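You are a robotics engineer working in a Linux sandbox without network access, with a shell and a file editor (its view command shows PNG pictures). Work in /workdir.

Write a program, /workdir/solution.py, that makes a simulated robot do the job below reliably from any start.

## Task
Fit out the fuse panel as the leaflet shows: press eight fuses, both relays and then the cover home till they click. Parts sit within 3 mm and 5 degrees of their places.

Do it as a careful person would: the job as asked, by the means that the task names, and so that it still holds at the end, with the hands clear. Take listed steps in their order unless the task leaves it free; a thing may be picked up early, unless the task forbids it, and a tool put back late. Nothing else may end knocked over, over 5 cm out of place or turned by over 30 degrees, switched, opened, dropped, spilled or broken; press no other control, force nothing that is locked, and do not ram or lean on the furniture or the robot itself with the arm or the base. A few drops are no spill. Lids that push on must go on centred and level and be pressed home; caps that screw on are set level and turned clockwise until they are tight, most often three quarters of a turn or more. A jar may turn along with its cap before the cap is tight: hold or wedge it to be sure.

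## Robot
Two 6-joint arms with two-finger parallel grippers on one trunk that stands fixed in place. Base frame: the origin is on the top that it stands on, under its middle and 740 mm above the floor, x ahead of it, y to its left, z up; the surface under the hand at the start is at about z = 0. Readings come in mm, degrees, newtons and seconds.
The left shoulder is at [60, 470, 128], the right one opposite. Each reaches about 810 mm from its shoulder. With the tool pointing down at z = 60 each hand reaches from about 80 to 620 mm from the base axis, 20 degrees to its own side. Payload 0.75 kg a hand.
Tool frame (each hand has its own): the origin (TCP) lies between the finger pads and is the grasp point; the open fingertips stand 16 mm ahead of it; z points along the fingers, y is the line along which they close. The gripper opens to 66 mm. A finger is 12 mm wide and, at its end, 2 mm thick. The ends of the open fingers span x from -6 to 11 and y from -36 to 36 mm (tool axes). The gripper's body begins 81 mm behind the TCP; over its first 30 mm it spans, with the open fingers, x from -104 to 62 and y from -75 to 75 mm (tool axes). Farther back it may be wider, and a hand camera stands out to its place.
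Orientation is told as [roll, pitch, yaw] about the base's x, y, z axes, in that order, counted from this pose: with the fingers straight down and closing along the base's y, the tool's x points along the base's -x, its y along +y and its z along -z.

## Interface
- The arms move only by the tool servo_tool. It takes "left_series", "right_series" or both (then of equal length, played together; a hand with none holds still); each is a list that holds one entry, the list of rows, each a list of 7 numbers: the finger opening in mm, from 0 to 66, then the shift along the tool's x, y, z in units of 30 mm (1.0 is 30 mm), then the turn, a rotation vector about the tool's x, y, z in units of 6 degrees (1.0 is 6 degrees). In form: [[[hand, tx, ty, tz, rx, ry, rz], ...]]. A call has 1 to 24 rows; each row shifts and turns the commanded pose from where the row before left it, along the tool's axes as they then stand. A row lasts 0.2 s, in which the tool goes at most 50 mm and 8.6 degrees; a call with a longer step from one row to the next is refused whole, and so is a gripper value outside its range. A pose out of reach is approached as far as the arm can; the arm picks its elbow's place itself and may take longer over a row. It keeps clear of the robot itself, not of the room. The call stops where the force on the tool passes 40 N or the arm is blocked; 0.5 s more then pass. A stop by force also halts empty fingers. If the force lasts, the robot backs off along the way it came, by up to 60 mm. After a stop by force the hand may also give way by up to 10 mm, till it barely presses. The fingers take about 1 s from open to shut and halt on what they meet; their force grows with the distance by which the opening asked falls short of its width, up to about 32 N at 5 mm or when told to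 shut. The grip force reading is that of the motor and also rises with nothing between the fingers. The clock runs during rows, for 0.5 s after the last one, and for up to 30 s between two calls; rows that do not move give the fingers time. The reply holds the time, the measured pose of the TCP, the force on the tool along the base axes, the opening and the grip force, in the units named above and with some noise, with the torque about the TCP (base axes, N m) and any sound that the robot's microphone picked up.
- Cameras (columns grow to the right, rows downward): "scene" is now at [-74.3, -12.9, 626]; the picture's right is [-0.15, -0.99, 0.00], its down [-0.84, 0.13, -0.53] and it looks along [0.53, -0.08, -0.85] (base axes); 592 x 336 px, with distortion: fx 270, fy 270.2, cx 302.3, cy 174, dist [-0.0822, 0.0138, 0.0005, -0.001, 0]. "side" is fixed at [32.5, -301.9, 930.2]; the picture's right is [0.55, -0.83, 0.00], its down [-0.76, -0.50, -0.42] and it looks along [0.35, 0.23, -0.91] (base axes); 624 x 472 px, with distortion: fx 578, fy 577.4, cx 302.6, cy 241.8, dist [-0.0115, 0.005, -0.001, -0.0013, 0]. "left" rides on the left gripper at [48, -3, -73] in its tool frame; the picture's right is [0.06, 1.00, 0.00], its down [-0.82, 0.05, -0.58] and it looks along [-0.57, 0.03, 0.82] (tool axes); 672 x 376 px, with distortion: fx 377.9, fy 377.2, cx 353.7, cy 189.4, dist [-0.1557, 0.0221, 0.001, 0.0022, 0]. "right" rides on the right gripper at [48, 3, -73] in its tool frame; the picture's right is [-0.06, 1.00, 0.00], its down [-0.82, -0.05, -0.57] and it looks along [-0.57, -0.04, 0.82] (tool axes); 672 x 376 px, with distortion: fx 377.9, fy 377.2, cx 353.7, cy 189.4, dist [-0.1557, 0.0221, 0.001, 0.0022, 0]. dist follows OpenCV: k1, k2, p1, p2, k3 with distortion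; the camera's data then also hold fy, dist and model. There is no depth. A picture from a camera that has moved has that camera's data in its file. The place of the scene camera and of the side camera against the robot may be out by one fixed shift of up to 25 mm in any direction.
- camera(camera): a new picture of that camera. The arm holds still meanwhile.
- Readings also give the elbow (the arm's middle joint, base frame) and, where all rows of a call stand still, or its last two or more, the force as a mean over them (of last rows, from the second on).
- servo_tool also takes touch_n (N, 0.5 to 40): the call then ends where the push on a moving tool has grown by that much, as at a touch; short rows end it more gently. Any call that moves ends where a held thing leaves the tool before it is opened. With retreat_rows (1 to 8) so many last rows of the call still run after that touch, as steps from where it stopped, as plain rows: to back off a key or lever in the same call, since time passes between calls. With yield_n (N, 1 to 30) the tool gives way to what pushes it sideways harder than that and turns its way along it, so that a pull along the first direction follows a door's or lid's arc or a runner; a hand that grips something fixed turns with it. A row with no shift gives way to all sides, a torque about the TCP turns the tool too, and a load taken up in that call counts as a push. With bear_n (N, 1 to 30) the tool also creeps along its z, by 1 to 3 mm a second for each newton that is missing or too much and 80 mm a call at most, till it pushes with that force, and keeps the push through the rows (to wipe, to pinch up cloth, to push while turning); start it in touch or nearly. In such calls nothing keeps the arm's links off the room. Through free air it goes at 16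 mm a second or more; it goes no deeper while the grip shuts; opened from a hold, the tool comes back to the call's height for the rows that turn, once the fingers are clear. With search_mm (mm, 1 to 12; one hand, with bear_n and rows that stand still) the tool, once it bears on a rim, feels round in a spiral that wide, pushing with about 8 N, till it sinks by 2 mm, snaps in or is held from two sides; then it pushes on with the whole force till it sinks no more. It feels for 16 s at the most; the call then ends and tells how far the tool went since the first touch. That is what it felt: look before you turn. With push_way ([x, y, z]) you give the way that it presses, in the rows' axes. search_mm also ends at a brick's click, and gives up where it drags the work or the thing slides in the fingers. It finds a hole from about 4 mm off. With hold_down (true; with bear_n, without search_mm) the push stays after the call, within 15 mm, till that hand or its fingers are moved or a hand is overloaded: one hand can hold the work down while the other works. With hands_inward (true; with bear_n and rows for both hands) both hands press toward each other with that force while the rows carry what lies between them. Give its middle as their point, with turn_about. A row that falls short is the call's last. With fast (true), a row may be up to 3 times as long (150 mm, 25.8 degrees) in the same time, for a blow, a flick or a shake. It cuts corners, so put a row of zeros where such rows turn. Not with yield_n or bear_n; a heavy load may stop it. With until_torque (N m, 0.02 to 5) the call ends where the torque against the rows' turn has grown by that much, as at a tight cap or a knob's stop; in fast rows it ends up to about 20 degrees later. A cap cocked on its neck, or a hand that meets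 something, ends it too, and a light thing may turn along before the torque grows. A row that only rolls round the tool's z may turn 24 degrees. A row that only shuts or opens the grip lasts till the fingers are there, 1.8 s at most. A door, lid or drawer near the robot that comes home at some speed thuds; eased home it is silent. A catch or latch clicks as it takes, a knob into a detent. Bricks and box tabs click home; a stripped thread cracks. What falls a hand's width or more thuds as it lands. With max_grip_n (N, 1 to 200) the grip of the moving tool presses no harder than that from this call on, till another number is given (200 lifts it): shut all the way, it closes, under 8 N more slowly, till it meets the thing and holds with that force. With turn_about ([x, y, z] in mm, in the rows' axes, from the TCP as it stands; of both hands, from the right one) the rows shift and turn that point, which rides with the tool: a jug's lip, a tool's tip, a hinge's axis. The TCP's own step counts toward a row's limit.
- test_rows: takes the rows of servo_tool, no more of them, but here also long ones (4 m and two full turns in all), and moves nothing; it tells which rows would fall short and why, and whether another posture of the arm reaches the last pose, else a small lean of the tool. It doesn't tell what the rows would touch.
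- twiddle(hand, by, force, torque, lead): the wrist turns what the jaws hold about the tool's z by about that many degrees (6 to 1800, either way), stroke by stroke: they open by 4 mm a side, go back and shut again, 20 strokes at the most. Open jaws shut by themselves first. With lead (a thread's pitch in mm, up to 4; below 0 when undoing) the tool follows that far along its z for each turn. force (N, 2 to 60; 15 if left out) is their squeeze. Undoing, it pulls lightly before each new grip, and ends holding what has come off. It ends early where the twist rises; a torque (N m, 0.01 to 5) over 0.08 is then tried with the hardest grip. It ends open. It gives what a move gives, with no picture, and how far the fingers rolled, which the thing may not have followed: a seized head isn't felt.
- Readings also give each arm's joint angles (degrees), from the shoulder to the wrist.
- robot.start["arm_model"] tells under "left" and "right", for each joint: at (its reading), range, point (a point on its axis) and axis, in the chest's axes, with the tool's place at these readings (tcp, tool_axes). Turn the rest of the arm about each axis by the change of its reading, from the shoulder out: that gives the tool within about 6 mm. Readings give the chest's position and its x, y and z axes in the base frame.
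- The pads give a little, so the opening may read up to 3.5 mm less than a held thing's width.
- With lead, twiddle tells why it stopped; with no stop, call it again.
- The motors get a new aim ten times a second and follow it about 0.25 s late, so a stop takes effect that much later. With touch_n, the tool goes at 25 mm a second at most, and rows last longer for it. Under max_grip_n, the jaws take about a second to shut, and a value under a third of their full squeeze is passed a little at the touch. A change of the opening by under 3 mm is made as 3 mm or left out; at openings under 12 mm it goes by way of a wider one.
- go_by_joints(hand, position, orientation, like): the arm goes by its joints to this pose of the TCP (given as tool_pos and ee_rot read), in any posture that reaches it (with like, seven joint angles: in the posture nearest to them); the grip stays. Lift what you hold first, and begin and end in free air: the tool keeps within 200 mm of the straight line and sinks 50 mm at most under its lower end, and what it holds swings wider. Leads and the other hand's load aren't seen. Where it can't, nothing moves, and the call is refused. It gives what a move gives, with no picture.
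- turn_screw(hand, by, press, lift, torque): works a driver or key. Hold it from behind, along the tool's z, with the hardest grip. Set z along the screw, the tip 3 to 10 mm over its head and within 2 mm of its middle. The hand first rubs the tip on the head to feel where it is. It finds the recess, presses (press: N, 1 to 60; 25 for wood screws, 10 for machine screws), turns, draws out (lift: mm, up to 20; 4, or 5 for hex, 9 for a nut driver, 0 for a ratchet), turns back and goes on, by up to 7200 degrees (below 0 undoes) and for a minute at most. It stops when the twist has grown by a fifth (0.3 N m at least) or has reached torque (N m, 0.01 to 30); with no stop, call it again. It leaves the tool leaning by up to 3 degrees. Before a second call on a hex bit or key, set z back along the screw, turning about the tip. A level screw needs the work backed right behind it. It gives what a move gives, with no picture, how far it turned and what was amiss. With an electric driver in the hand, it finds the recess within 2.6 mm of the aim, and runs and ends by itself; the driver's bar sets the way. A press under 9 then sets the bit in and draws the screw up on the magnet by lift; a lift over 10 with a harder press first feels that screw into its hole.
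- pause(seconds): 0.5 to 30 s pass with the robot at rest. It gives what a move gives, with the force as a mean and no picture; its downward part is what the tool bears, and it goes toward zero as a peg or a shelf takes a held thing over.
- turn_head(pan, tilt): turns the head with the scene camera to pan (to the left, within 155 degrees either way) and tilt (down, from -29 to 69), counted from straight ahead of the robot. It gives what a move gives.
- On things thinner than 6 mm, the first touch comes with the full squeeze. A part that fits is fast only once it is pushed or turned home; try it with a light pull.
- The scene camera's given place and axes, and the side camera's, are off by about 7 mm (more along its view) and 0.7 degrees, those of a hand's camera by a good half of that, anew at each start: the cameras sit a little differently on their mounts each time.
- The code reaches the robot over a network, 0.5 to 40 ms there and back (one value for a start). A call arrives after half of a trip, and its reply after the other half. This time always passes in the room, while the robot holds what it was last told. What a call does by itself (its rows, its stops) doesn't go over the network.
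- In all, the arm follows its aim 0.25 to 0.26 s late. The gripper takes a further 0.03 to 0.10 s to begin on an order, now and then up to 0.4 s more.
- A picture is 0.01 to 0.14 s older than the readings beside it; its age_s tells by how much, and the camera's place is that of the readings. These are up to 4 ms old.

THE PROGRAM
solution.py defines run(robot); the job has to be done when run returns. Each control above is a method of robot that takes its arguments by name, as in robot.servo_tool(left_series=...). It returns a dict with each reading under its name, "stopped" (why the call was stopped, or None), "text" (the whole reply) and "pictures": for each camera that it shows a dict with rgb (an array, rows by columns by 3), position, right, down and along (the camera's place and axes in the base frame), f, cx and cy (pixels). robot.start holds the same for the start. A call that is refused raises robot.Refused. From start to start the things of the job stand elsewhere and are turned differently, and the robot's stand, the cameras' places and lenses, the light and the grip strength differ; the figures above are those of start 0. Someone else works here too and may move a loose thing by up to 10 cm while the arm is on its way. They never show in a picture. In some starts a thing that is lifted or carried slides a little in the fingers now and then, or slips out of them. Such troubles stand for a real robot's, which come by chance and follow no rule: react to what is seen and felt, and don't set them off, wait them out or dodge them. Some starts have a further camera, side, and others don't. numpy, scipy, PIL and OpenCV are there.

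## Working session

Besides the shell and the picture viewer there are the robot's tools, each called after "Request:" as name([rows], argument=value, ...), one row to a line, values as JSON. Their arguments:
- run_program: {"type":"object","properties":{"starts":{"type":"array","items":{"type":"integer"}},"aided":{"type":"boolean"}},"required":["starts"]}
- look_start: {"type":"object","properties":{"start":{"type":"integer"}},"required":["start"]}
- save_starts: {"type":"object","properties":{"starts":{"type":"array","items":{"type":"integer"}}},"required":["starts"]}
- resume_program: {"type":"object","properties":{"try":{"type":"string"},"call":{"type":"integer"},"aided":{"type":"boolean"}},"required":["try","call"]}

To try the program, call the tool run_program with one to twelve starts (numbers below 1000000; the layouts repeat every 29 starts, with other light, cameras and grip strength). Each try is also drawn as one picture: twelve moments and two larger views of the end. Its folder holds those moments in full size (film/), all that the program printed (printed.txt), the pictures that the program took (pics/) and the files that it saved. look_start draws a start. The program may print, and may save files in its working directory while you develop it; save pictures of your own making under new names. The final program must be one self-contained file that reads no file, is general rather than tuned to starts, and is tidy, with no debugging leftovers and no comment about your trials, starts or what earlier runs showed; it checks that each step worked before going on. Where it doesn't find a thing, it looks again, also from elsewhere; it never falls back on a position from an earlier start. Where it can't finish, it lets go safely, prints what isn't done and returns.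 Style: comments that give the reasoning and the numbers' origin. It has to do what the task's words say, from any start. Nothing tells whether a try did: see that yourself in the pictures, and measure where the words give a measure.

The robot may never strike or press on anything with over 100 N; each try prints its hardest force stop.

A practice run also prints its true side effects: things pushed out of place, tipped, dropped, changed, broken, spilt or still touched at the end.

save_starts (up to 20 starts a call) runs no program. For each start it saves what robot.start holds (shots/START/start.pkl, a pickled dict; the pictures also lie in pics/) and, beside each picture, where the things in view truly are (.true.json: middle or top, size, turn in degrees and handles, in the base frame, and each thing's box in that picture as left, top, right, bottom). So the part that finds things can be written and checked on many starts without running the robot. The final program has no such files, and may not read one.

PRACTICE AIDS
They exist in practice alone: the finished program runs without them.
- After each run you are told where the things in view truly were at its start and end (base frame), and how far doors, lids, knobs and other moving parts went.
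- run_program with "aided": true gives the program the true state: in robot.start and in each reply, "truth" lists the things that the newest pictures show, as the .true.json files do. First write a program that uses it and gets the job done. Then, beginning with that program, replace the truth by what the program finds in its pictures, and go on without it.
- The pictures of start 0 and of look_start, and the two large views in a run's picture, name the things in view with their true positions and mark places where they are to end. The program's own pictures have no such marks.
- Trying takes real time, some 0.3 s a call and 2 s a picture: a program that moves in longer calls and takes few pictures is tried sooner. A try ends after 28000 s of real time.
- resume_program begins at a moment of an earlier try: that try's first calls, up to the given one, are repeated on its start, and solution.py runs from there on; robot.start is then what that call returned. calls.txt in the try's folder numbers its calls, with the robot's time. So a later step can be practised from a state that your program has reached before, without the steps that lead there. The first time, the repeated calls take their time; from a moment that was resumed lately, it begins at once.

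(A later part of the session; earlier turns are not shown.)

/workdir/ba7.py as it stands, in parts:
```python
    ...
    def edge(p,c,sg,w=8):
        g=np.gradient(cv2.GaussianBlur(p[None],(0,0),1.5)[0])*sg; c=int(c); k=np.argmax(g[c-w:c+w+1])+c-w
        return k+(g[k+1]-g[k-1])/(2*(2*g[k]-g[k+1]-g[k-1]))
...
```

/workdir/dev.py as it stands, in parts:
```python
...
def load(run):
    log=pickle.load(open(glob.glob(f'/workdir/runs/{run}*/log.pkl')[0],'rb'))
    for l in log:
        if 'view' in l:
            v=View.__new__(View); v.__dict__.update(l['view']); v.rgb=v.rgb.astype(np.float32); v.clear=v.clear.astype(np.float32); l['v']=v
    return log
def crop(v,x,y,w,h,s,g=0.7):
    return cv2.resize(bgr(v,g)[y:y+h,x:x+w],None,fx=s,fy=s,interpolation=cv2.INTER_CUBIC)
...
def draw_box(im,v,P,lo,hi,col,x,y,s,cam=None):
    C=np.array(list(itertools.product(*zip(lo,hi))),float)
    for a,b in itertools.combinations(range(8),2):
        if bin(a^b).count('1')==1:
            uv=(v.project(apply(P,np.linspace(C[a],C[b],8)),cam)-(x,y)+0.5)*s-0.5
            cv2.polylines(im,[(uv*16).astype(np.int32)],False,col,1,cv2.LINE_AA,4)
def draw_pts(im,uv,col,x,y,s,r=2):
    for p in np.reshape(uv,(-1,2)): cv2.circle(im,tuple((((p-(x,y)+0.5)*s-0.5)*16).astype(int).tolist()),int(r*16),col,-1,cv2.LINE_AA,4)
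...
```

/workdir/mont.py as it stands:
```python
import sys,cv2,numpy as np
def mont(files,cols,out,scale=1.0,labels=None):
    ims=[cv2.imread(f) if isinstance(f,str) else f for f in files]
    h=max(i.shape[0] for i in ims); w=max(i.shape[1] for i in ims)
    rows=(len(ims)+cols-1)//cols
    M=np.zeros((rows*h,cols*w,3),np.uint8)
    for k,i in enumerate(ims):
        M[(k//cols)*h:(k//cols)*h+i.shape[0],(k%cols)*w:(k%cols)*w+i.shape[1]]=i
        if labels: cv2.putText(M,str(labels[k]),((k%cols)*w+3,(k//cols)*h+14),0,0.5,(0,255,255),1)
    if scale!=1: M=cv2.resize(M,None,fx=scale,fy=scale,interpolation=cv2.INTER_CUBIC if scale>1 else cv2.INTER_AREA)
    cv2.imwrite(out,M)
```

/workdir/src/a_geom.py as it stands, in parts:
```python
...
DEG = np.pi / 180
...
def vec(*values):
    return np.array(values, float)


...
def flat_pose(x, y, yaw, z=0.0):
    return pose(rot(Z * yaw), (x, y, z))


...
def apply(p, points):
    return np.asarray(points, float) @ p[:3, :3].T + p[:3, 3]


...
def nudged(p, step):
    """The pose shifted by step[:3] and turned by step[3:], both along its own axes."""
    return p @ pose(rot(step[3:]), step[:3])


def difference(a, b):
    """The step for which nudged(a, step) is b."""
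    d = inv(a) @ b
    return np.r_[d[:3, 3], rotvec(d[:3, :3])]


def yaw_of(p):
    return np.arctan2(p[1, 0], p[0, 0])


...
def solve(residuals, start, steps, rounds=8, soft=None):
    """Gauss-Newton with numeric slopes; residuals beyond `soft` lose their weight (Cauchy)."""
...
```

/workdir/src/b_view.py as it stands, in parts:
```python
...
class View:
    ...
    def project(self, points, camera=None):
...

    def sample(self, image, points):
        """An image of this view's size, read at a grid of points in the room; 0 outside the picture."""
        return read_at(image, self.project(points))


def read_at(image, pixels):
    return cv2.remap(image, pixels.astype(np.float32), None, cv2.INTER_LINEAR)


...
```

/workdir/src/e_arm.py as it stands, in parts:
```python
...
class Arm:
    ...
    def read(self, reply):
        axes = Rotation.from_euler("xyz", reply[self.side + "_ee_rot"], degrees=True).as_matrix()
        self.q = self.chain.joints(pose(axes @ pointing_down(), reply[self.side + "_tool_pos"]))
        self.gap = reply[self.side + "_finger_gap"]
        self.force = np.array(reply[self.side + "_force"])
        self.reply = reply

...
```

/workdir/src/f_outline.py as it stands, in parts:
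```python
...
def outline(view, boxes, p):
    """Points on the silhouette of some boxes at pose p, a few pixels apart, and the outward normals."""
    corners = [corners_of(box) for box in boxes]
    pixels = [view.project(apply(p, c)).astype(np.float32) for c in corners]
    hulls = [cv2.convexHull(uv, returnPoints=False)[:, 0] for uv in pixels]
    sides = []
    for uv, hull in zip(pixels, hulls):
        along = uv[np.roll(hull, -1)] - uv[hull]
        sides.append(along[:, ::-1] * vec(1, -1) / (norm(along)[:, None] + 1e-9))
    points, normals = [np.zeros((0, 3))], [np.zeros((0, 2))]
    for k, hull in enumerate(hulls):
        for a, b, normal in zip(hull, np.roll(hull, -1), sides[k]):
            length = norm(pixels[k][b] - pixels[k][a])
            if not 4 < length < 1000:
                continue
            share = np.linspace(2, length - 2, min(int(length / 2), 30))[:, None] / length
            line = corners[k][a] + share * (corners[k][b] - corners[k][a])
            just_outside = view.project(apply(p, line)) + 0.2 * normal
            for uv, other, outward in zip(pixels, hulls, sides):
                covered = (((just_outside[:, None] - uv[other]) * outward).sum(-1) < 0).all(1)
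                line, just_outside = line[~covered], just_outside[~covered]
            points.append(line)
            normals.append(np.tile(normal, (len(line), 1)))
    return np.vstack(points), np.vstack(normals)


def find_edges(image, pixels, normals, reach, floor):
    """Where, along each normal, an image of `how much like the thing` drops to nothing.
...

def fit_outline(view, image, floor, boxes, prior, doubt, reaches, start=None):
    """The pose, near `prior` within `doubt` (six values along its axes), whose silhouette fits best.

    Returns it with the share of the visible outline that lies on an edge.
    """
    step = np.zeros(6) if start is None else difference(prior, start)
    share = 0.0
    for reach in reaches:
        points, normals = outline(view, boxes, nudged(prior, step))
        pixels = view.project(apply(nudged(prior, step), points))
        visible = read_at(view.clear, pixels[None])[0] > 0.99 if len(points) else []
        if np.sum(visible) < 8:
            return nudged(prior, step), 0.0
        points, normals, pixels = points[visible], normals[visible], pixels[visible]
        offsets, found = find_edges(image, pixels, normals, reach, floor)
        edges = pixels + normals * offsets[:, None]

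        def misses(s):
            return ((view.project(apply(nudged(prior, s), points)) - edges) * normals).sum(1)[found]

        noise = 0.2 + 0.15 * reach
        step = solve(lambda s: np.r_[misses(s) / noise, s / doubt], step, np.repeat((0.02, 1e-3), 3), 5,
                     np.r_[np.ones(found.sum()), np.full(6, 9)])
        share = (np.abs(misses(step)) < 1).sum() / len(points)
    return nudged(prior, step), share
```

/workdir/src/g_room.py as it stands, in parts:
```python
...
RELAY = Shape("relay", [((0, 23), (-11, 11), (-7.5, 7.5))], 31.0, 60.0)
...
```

View /workdir/v/a.png

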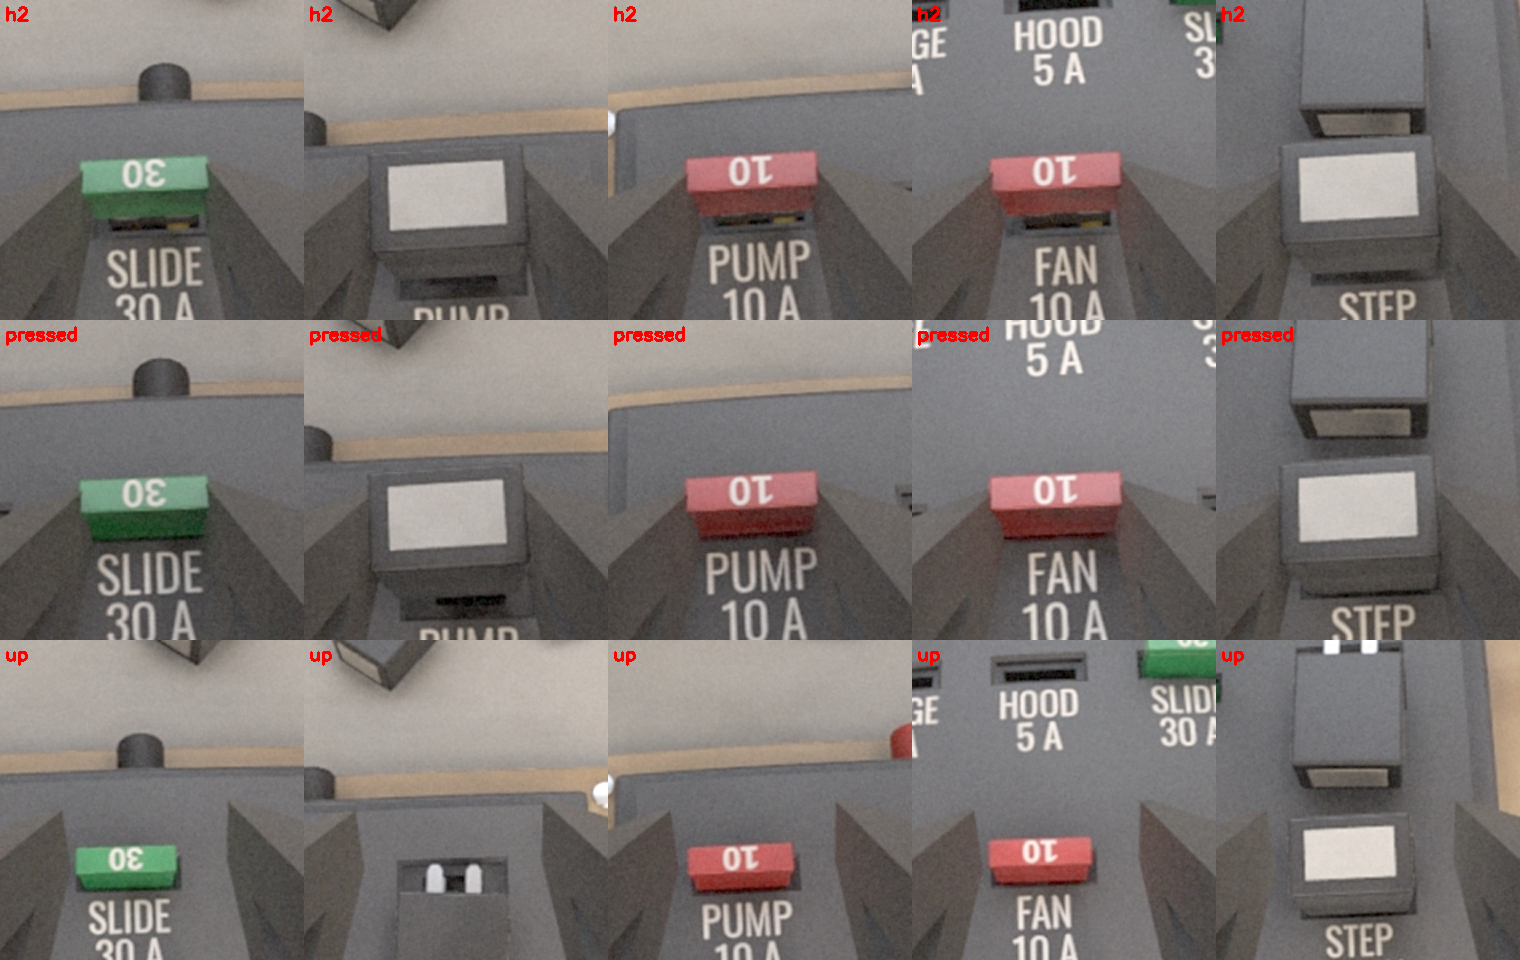

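```bash
cd /workdir && cat > t.py <<'E'
from dev import *
log=load('009')
ims=[]
for l in log:
    if l['kind']=='pic' and l.get('name')=='relay' and l['tag'] in('over','put','t22','t0','tlift'):
        v=l['v']; q=l['part']; c=(v.project(apply(q,(12,0,0)))-(80,75)).astype(int).clip(0); im=crop(v,*c,160,150,1.9,0.6)
        draw_box(im,v,q,*np.array(RELAY.boxes[0]).T,(0,255,0),*c,1.9); cv2.putText(im,l['tag'],(5,20),0,0.6,(0,0,255),2); ims.append(im)
mont(ims,5,'v/a.png')
E
python3 t.py; sed -n 100,103p runs/009_start2/calls.txt | cut -c1-200
```

```text
100 120.3 s servo_tool
101 121.0 s servo_tool
102 121.8 s servo_tool
103 122.5 s servo_tool
```

View /workdir/v/a.png

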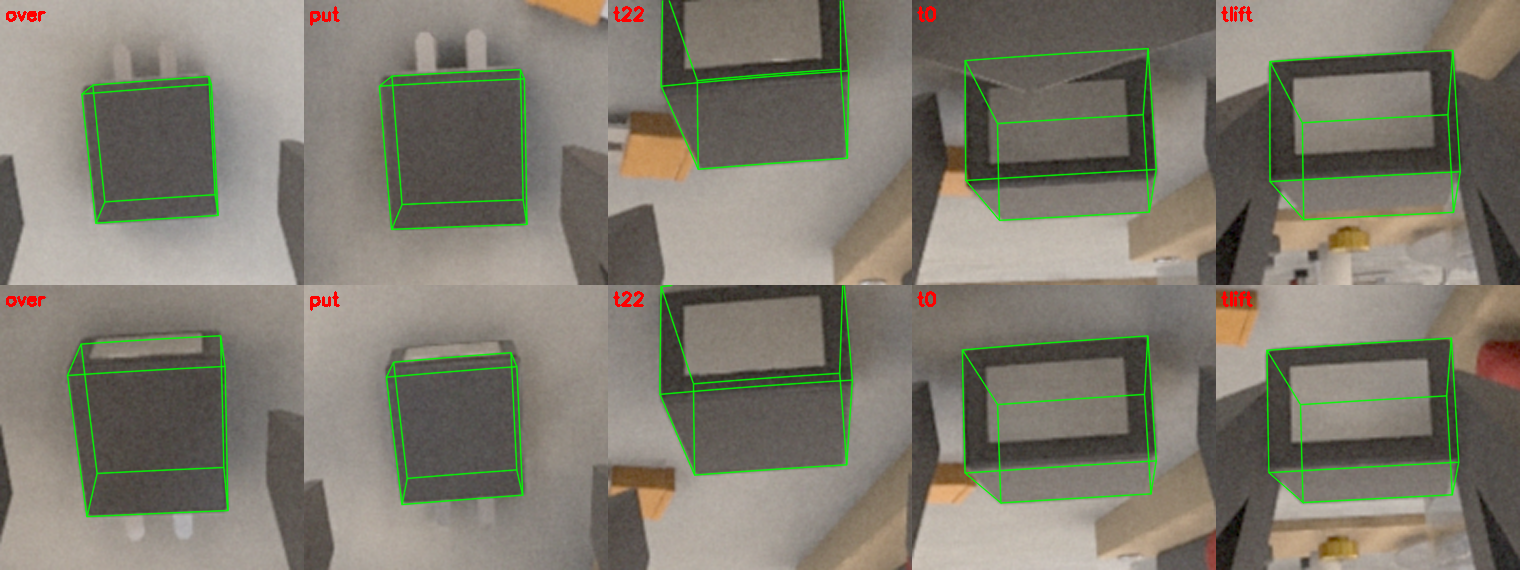

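```bash
cd /workdir && python3 - <<'E'
s=open('src/f_outline.py').read()
a=s.index("def fit_outline(")
s=s[:a]+'''def fit_outline(layers, prior, doubt, reaches, start=None):
    """The pose, near `prior` within `doubt` (six values along its axes), whose outlines fit best.

    A layer is (view, image, floor, boxes). Returns the pose and, for each layer, the share of its
    visible outline that lies on an edge.
    """
    step = np.zeros(6) if start is None else difference(prior, start)
    for reach in reaches:
        sightings = []
        for view, image, floor, boxes in layers:
            points, normals = outline(view, boxes, nudged(prior, step))
            pixels = view.project(apply(nudged(prior, step), points))
            visible = view.shows(pixels)
            points, normals, pixels = points[visible], normals[visible], pixels[visible]
            offsets, found = find_edges(image, pixels, normals, reach, floor) if len(points) else (np.zeros(0), [])
            edges = pixels + normals * offsets[:, None]
            sightings.append((view, points[found], normals[found], edges[found], len(points)))

        def misses(s):
            p = nudged(prior, s)
            return [((view.project(apply(p, points)) - edges) * normals).sum(1) for view, points, normals, edges, _ in sightings]

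        noise, count = 0.2 + 0.15 * reach, sum(map(len, misses(step)))
        step = solve(lambda s: np.r_[np.concatenate(misses(s)) / noise, s / doubt], step, np.repeat((0.02, 1e-3), 3), 5,
                     np.r_[np.ones(count), np.full(6, 9)])
    return nudged(prior, step), [(np.abs(miss) < 1).sum() / max(seen[-1], 12) for miss, seen in zip(misses(step), sightings)]
'''
s=s.replace('''    points, normals = [np.zeros((0, 3))], [np.zeros((0, 2))]
    for k, hull in enumerate(hulls):
''','''    points, normals = [np.zeros((0, 3))], [np.zeros((0, 2))]
    for k, hull in enumerate(hulls):
''')
open('src/f_outline.py','w').write(s)
s=open('src/b_view.py').read()
s=s.replace('''    def sample(self''','''    def shows(self, pixels):
        """Which of a list of pixels lie in the picture and beside the fingers."""
        return read_at(self.clear, pixels[None])[0] > 0.99 if len(pixels) else np.zeros(0, bool)

    def sample(self''')
open('src/b_view.py','w').write(s)
E
cat > t.py <<'E'
from dev import *
from scipy.optimize import least_squares
log=load('009'); W=vec(168,158,146)
P=[l for l in log if l['kind']=='pic' and l.get('name')=='relay']
def bx(d): return [((0,d[0]),(-11,11),(-d[1],d[1]))],[((0,0),(-d[2],d[2]),(-d[3],d[3]))]
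d=vec(24,7.5,8.4,4.8); items=[]
for k,l in enumerate(P):
    if k in(2,3,4) or l['tag'] not in('over','put','t22','t0','tlift'): continue
    v=l['v']; lum=(v.rgb/W).mean(2).astype(np.float32); p=l['part']
    if k<5 and l['tag']=='over' or True: p=flat_pose(*p[:2,3],yaw_of(p),p[2,3] if l['tag']=='tlift' else 7.5) if l['tag']!='tlift' else p
    items.append([l['tag'],v,lum,p,p])
def layers(i,d):
    t,v,lum,p,q=i; L=[(v,1.1-lum,0.05,bx(d)[0])]
    if t[0]=='t': L.append((v,lum,0.05,bx(d)[1]))
    return L
for it in range(4):
    obs=[]
    for i in items:
        i[4],sh=fit_outline(layers(i,d),i[3],np.r_[4,4,1.5,vec(.5,.5,5)*DEG],(10,6,3,2) if it==0 else (3,2),i[4])
        for j,(v,im,fl,B) in enumerate(layers(i,d)):
            pts,nrm=outline(v,B,i[4]); px=v.project(apply(i[4],pts)); ok=v.shows(px); pts,nrm,px=pts[ok],nrm[ok],px[ok]; off,f=find_edges(im,px,nrm,2,fl); B=np.array(B[0])
            obs.append((items.index(i) if 0 else [id(a) for a in items].index(id(i)),j,((pts-B[:,0])/(B[:,1]-B[:,0]+1e-9))[f],nrm[f],(px+nrm*off[:,None])[f]))
        if it==3: dd=difference(i[3],i[4]); print(i[0],np.round(sh,2),dd[:3],dd[3:]/DEG)
    def res(x):
        r=[]
        for k,j,u,nrm,e in obs:
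            B=np.array(bx(x[:4])[j][0]); qq=nudged(items[k][4],x[4+6*k:10+6*k])
            r+=[((items[k][1].project(apply(qq,B[:,0]+u*(B[:,1]-B[:,0])))-e)*nrm).sum(1)/0.3, difference(items[k][3],qq)[2:5]/vec(1.5,.3*DEG,.3*DEG)]
        return np.concatenate(r)
    o=least_squares(res,np.r_[d,np.zeros(6*len(items))],loss='cauchy'); d=o.x[:4]; print(d,np.median(np.abs(o.fun))*0.3)
ims=[]
for t,v,lum,p,q in items:
    c=(v.project(apply(q,(12,0,0)))-(80,75)).astype(int).clip(0); im=crop(v,*c,160,150,2.3,0.6)
    for B in bx(d): draw_box(im,v,q,*np.array(B[0]).T,(0,255,0),*c,2.3)
    draw_pts(im,v.project(apply(q,[(31,s*4,0) for s in(-1,1)])),(0,0,255),*c,2.3); ims.append(im)
mont(ims,4,'v/a.png')
E
python3 t.py
```

```text
[24.47  7.12  8.07  4.64] 0.11069455959908553
[24.52  7.12  8.07  4.64] 0.1154306765671792
[24.51  7.12  8.07  4.64] 0.11668457214691538
over [1.] [-0.84  0.07  0.52] [0.09 1.63 0.12]
put [1.] [-0.86  0.07  2.34] [0.21 1.46 0.06]
over [0.95] [-1.32  0.06  0.68] [ 0.04  0.19 -0.09]
put [0.81] [-3.13  0.35  2.52] [ 0.16  0.49 -0.24]
t22 [0.94 1.  ] [-0.25 -0.   -0.72] [-0.16 -0.63 -0.19]
t0 [0.92 1.  ] [ 0.02 -0.01  0.2 ] [-0.38 -0.91 -1.05]
tlift [0.99 1.  ] [-0.4  -0.02 -0.38] [ 0.01 -1.99 -0.83]
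[24.51  7.12  8.07  4.64] 0.11554850878896074
```

View /workdir/v/a.png

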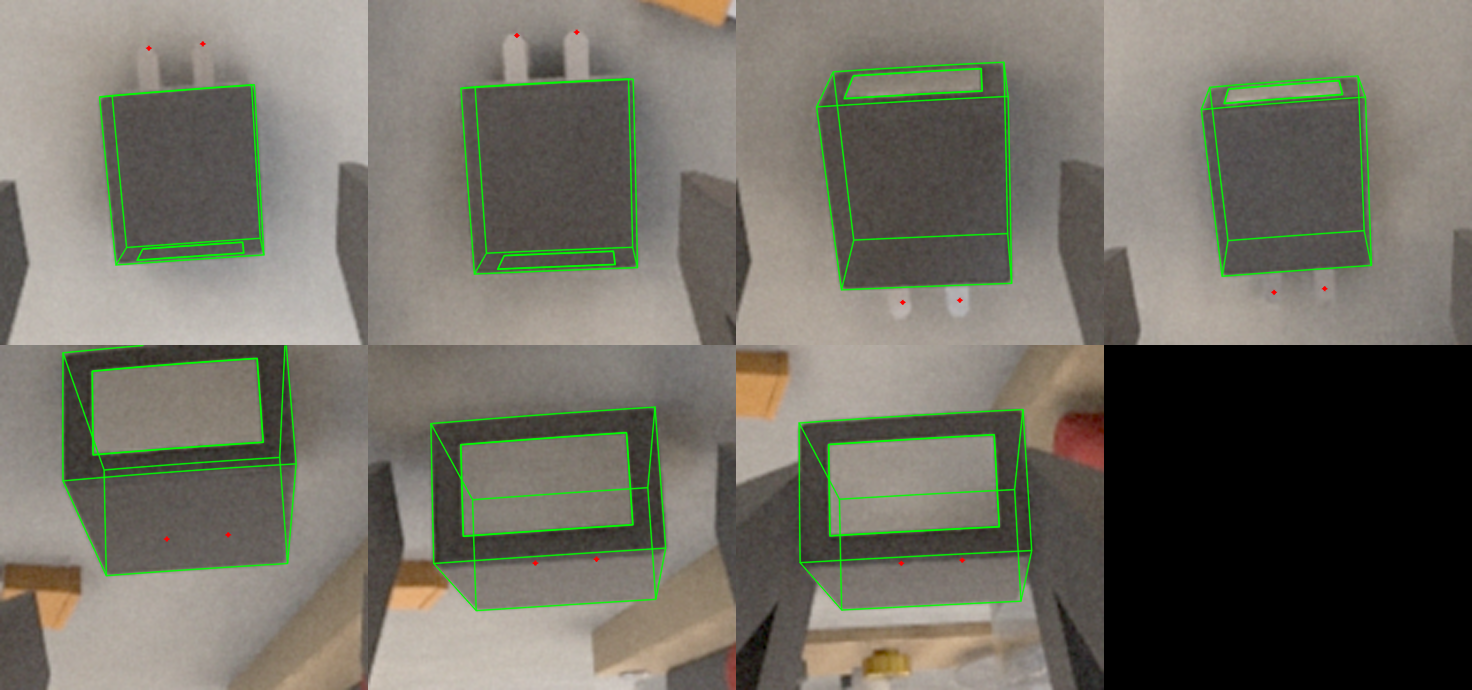

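```bash
cd /workdir && cat > fitdims.py <<'E'
from dev import *
from scipy.optimize import least_squares
log=load('009'); W=vec(168,158,146)
HUE=dict(red=(1,-.5,-.5),green=(-.5,1,-.5))
for kind in('relay','fuse'):
    P=[l for l in log if l['kind']=='pic' and 'name' in l and (l['name']=='relay')==(kind=='relay')]
    if kind=='relay':
        bx=lambda d:([((0,d[0]-2),(-11,11),(-d[1],d[1])),((d[0]-2,d[0]),(-d[5],d[5]),(-d[4],d[4]))],[((0,0),(-d[2],d[2]),(-d[3],d[3]))]); d=vec(24,7.2,8.07,4.64,7.4,11.01)
    else:
        bx=lambda d:([((0,2.2),(-9.55,9.55),(-d[1],d[1])),((2.2,d[0]),(-d[2],d[2]),(-d[3],d[3]))],); d=vec(12.3,2.5,9.25,2.3)
    n=len(d); items=[]
    for k,l in enumerate(P):
        if (kind=='relay' and k in(3,4)) or l['tag'] not in('over','put','t22','t0'): continue
        v=l['v']; p=l['part']; c=v.rgb/W
        items.append([l['tag'],v,(c.mean(2) if kind=='relay' else c@vec(*HUE[l['name']])).astype(np.float32),*[flat_pose(*p[:2,3],yaw_of(p),7.5 if kind=='relay' else 2.55)]*2])
    def layers(i,d):
        t,v,lum,p,q=i
        if kind=='fuse': return [(v,lum,0.04,bx(d)[0])]
        return [(v,1.1-lum,0.05,bx(d)[0])]+[(v,lum,0.05,bx(d)[1])]*(t[0]=='t')
    for it in range(3):
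        obs=[]
        for k,i in enumerate(items):
            i[4],sh=fit_outline(layers(i,d),i[3],np.r_[4,4,1.5,vec(.2,.2,5)*DEG],(10,6,3,2) if it==0 else (3,2),i[4])
            for j,(v,im,fl,B) in enumerate(layers(i,d)):
                pts,nrm=outline(v,B,i[4]); px=v.project(apply(i[4],pts)); ok=v.shows(px); pts,nrm,px=pts[ok],nrm[ok],px[ok]; off,f=find_edges(im,px,nrm,2,fl); B=np.array(B)
                u=(pts[:,None]-B[...,0])/(B[...,1]-B[...,0]+1e-9); on=(np.minimum(np.abs(u),np.abs(u-1))<1e-5).sum(2)*(np.abs(u-.5)<.50001).all(2); b=on.argmax(1)
                obs.append((k,j,b[f],u[np.arange(len(b)),b][f],nrm[f],(px+nrm*off[:,None])[f]))
            if it==2: dd=difference(i[3],i[4]); print(i[0],np.round(sh,2),dd[:3],dd[3:]/DEG)
        def res(x):
            r=[(x[:n]-d)/0.5]
            for k,j,b,u,nrm,e in obs:
                B=np.array(bx(x[:n])[j])[b]; qq=nudged(items[k][4],x[n+6*k:n+6+6*k])
                r+=[((items[k][1].project(apply(qq,B[...,0]+u*(B[...,1]-B[...,0])))-e)*nrm).sum(1)/0.3, difference(items[k][3],qq)[2:5]/vec(1.5,.05*DEG,.05*DEG)]
            return np.concatenate(r)
        o=least_squares(res,np.r_[d,np.zeros(6*len(items))],loss='soft_l1'); d=o.x[:n]
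    print(kind,d,np.median(np.abs(o.fun))*0.3)
E
python3 fitdims.py
```

```text
over [1.] [-0.65  0.07  0.46] [0.02 0.19 0.03]
put [1.] [-0.66  0.05  2.38] [ 0.04  0.13 -0.01]
t22 [0.93 1.  ] [-0.26 -0.01 -0.65] [-0.13  0.1   0.05]
over [0.93] [-1.33  0.07  0.86] [ 0.05  0.1  -0.06]
put [0.74] [-2.98  0.33  2.55] [ 0.03  0.13 -0.2 ]
t22 [0.95 1.  ] [-0.26 -0.   -0.71] [-0.11  0.05 -0.23]
t0 [0.94 1.  ] [ 0.11 -0.01  0.18] [-0.35 -0.08 -1.56]
relay [24.16  7.12  8.07  4.62  7.54 10.97] 0.14220973408273294
over [0.88] [0.04 0.   0.13] [0.01 0.01 0.06]
put [0.84] [ 0.08 -0.01 -0.08] [-0.01  0.    0.23]
t22 [0.94] [ 0.14 -0.02 -1.06] [-0.01  0.15  0.26]
t0 [0.92] [ 0.13 -0.01 -0.57] [-0.09 -0.06  0.21]
over [0.9] [-0.07  0.01  0.03] [0.01 0.01 0.17]
put [0.91] [-0.05  0.02  0.71] [-0.    0.01  0.08]
t22 [0.93] [ 0.09 -0.01 -1.32] [0.05 0.09 0.15]
t0 [0.91] [ 0.05 -0.01 -0.67] [-0.06 -0.13  0.25]
over [0.9] [-0.02 -0.   -0.22] [-0.    0.01  0.14]
put [0.92] [0.01 0.02 0.49] [0.02 0.02 0.04]
t22 [0.93] [ 0.13 -0.02 -0.87] [-0.04  0.07  0.19]
t0 [0.93] [ 0.05 -0.01 -0.59] [-0.09 -0.13  0.23]
fuse [12.07  2.46  9.27  2.42] 0.14922500675407407
```

```bash
cd /workdir && cat > t2.py <<'E'
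from dev import *
log=[l for l in load('009') if l['kind']=='mv']
n=0
for a,b in zip(log,log[1:]):
    da=(b['aim']-a['aim'])/DEG
    if b['tag'] in('pick','ins') and np.abs(da).max()<15 and b['hand'][2,3]>(54 if b['tag']=='ins' else 0) and n<52:
        n+=1; print(b['tag'],'da',da[:3],da[4:5],'dq',((b['q']-a['q'])/DEG)[[0,1,2,4]],'lag',((b['aim']-b['q'])/DEG)[:5],'F',b['F'].round())
    elif b['tag'] in('pick','ins') and np.abs(da).max()>=15 and n<52: print(b['tag'],'big lag',((b['aim']-b['q'])/DEG)[:5])
E
python3 t2.py
```

```text
pick da [0. 0. 0.] [0.] dq [0.01 0.01 0.03 0.06] lag [-0.6  -0.55 -0.18  0.07 -0.08] F [3. 5. 3.]
pick big lag [ 0.11 -0.32 -0.05 -0.14 -0.21]
pick da [-0.19  2.32  3.45] [-5.99] dq [ 0.01  2.42  2.99 -5.37] lag [-0.08 -0.43  0.41 -0.06 -0.83] F [2. 1. 2.]
pick da [-0.16  0.08  0.59] [-0.91] dq [-0.05  0.03  1.13 -1.57] lag [-0.19 -0.38 -0.13 -0.06 -0.17] F [1. 3. 3.]
pick da [0. 0. 0.] [0.] dq [-0.03  0.01 -0.03  0.12] lag [-0.16 -0.4  -0.1  -0.04 -0.29] F [-8. -5.  2.]
ins big lag [-0.01 -1.22 -0.99  0.06  0.39]
ins big lag [-0.03 -0.33  0.14 -0.53 -0.32]
ins da [-0.2   0.17 -0.43] [-0.26] dq [-0.05  0.13  0.02 -0.39] lag [-0.18 -0.3  -0.31 -0.71 -0.19] F [-2. -4.  1.]
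ins da [-0.08  0.11  0.5 ] [-0.17] dq [ 0.    0.17  0.24 -0.17] lag [-0.26 -0.36 -0.05  0.03 -0.19] F [-0.  2.  3.]
ins da [ 0.35 -0.03  0.05] [0.05] dq [-0.04 -0.01  0.05 -0.17] lag [ 0.13 -0.38 -0.05 -0.28  0.02] F [-1.  0.  3.]
ins da [0.13 0.43 0.05] [-0.16] dq [ 0.04  0.25  0.06 -0.03] lag [ 0.22 -0.2  -0.06 -0.29 -0.11] F [0. 1. 4.]
ins da [ 0.14  0.24 -0.65] [0.01] dq [ 0.26  0.26 -0.02 -0.02] lag [ 0.1  -0.21 -0.69 -0.36 -0.08] F [-3. -7.  1.]
ins da [-0.41  0.06  0.14] [-0.16] dq [-0.15  0.06 -0.06 -0.2 ] lag [-0.16 -0.21 -0.49 -0.41 -0.05] F [-2. -2.  2.]
pick da [-0.   -3.3  -3.35] [4.08] dq [-0.08 -3.25 -3.56  4.2 ] lag [-0.18 -1.85 -0.54 -0.05 -0.21] F [ 0.  0. -6.]
pick big lag [ 1.84  1.43  8.94 22.27 -9.48]
pick da [0. 0. 0.] [0.] dq [ 1.8   1.56  8.74 -9.17] lag [ 0.04 -0.13  0.2  -0.08 -0.31] F [-0.  1.  3.]
pick da [-1.57  3.89  3.8 ] [-7.09] dq [-1.1   4.05  3.52 -6.79] lag [-0.43 -0.28  0.49  0.71 -0.62] F [1. 1. 4.]
pick da [-0.35  0.23  0.45] [-0.7] dq [-0.38  0.08  0.71 -0.92] lag [-0.4  -0.14  0.22  0.54 -0.39] F [1. 1. 4.]
pick da [-0.01  0.2  -0.64] [-0.11] dq [-0.25  0.26 -0.08  0.01] lag [-0.16 -0.2  -0.34  0.28 -0.52] F [-1. -4.  2.]
pick da [ 0.38  0.02 -0.03] [-0.03] dq [ 0.15 -0.02  0.02 -0.35] lag [ 0.06 -0.16 -0.39  0.23 -0.2 ] F [ 0. -2.  1.]
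pick da [-0.02 -1.14  0.83] [-0.08] dq [ 0.13 -0.03  0.04 -0.  ] lag [-0.09 -1.28  0.41  0.39 -0.28] F [ 2.  6. -2.]
pick da [-0.33 -0.07  0.12] [-0.] dq [-0.08  0.01  0.2  -0.03] lag [-0.33 -1.36  0.33  0.37 -0.25] F [ 2.  8. -2.]
pick da [0. 0. 0.] [0.] dq [ 0.01 -0.05  0.11  0.01] lag [-0.33 -1.3   0.22  0.36 -0.26] F [2. 7. 0.]
ins da [ 0.   -3.71 -5.28] [5.59] dq [ 0.01 -3.7  -5.29  5.56] lag [-0.1  -1.8  -1.32  0.35  0.57] F [ 2. -0. -5.]
ins big lag [-0.26 -0.23  0.55 -0.92 -0.78]
ins da [-0.51  0.22  0.36] [-0.64] dq [-0.23  0.28  0.35 -0.61] lag [-0.53 -0.29  0.56 -0.81 -0.8 ] F [0. 2. 3.]
ins da [0.01 0.14 0.11] [-0.13] dq [-0.02 -0.01  0.37 -0.25] lag [-0.5  -0.14  0.3  -0.71 -0.68] F [-1.  1.  3.]
ins da [ 0.06  0.2  -0.8 ] [0.01] dq [-0.03  0.42 -0.18  0.01] lag [-0.4  -0.36 -0.32 -0.7  -0.69] F [-4. -7.  1.]
ins da [0.32 0.1  0.43] [-0.27] dq [-0.02  0.04 -0.01 -0.58] lag [-0.07 -0.3   0.12 -0.88 -0.38] F [0. 1. 1.]
ins da [0.05 0.09 0.45] [-0.16] dq [-0.    0.03  0.24 -0.21] lag [-0.01 -0.24  0.33 -0.93 -0.32] F [1. 3. 2.]
ins da [0.04 0.11 0.14] [-0.11] dq [ 0.02  0.01  0.34 -0.18] lag [ 0.01 -0.14  0.13 -0.84 -0.24] F [1. 3. 2.]
ins da [ 0.01  0.12 -0.79] [0.05] dq [ 0.09  0.27 -0.03  0.23] lag [-0.07 -0.29 -0.63 -0.41 -0.43] F [-2. -7.  0.]
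ins da [ 0.08  0.17 -0.11] [-0.01] dq [ 0.15  0.14 -0.25  0.06] lag [-0.14 -0.26 -0.49 -0.54 -0.5 ] F [-4. -7.  0.]
ins da [-0.33  0.23  0.9 ] [-0.33] dq [-0.08  0.13  0.27 -0.32] lag [-0.39 -0.17  0.15 -0.35 -0.5 ] F [-0.  2.  4.]
ins da [0.11 0.29 0.32] [-0.31] dq [-0.01  0.17  0.31 -0.24] lag [-0.27 -0.04  0.16 -0.16 -0.58] F [-2.  0.  6.]
ins da [0.15 0.34 0.22] [-0.3] dq [ 0.02  0.03  0.05 -0.08] lag [-0.14  0.27  0.33 -0.28 -0.8 ] F [-2. -1.  9.]
pick da [-0.   -1.85 -1.7 ] [2.1] dq [ 0.02 -1.79 -1.79  2.43] lag [-0.21 -1.74 -0.47 -0.26 -0.36] F [ 0.  1. -5.]
pick big lag [ 3.02  2.48  5.93 17.21 -6.89]
pick da [0. 0. 0.] [0.] dq [ 3.01  2.88  5.34 -6.14] lag [ 0.02 -0.4   0.59 -0.   -0.75] F [1. 2. 3.]
pick da [-0.38  4.03  3.38] [-7.54] dq [-0.17  3.75  3.66 -7.77] lag [-0.2  -0.12  0.31  0.08 -0.52] F [1. 1. 3.]
pick da [0.33 0.45 0.08] [-0.53] dq [ 0.06  0.47  0.15 -0.62] lag [ 0.07 -0.15  0.25  0.07 -0.43] F [0. 1. 4.]
ins big lag [-0.33 -1.28 -0.48  0.62  0.44]
ins big lag [ 0.1  -0.64  0.89 -1.01 -0.65]
ins da [ 0.05 -1.13  0.73] [-0.69] dq [ 0.08 -0.05  0.88 -0.74] lag [ 0.08 -1.71  0.74 -0.54 -0.59] F [2. 9. 0.]
ins da [ 0.08  0.3  -0.35] [0.07] dq [ 0.09 -0.03  0.16 -0.16] lag [ 0.07 -1.39  0.23 -0.36 -0.37] F [ 2.  4. -1.]
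ins da [0.05 1.   0.39] [0.01] dq [ 0.08  0.06  0.43 -0.2 ] lag [ 0.04 -0.45  0.19 -0.15 -0.15] F [0. 2. 3.]
ins da [-0.09  0.28 -0.85] [0.08] dq [ 0.1   0.29 -0.12  0.18] lag [-0.15 -0.45 -0.54 -0.01 -0.25] F [-4. -8. -0.]
ins da [-0.25  0.14 -0.26] [0.04] dq [-0.1   0.33 -0.65  0.28] lag [-0.3  -0.64 -0.14 -0.13 -0.49] F [ -2. -10.   1.]
ins da [ 0.06 -1.11  0.84] [-0.07] dq [-0.05  0.01  0.14 -0.11] lag [-0.2  -1.75  0.56 -0.36 -0.46] F [ 3. 10. -2.]
pick da [-0.   -2.27 -3.92] [4.19] dq [ 0.01 -2.32 -3.87  3.89] lag [-0.3  -2.44  0.14 -0.23 -0.39] F [ 0. -0. -4.]
pick big lag [-19.71  -4.02  17.01  15.41 -11.39]
pick da [0. 0. 0.] [0.] dq [-19.31  -4.17  17.02 -10.87] lag [-0.4   0.15 -0.    0.14 -0.52] F [1. 1. 3.]
pick da [-0.61  3.85  2.77] [-6.74] dq [-0.7   3.88  2.65 -6.64] lag [-0.31  0.12  0.12  0.11 -0.63] F [2. 0. 3.]
pick da [0.33 0.5  0.4 ] [-0.9] dq [ 0.14  0.38  0.59 -0.99] lag [-0.12  0.25 -0.07  0.2  -0.54] F [0. 0. 3.]
pick da [-0.08  0.28 -0.68] [-0.2] dq [-0.01  0.33  0.02 -0.14] lag [-0.19  0.19 -0.77  0.11 -0.6 ] F [-7. -1.  4.]
pick da [-0.15  0.11 -0.18] [-0.] dq [ 0.01  0.04 -0.05  0.  ] lag [-0.35  0.26 -0.9   0.12 -0.61] F [-11.  -2.   5.]
pick da [-0.07  0.08 -0.13] [-0.03] dq [-0.06  0.11 -0.23  0.14] lag [-0.36  0.22 -0.8   0.01 -0.78] F [-9. -1.  6.]
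pick da [0. 0. 0.] [0.] dq [-0.02  0.02  0.01 -0.45] lag [-0.34  0.2  -0.81  0.04 -0.32] F [-5. -1.  4.]
ins big lag [-0.47 -1.39 -0.48  0.43  0.73]
ins big lag [-0.07 -0.4   0.46 -0.69 -0.53]
ins da [-0.35  0.14  0.33] [-0.56] dq [-0.12  0.25  0.08 -0.33] lag [-0.29 -0.51  0.71 -0.95 -0.77] F [-0.  1.  3.]
ins da [0.13 0.   0.27] [-0.28] dq [ 0.02  0.05  0.62 -0.8 ] lag [-0.18 -0.56  0.36 -0.82 -0.25] F [0. 3. 1.]
ins da [ 0.14  0.33 -0.7 ] [-0.04] dq [ 0.    0.2   0.   -0.13] lag [-0.03 -0.42 -0.34 -0.46 -0.16] F [-2. -7.  2.]
```

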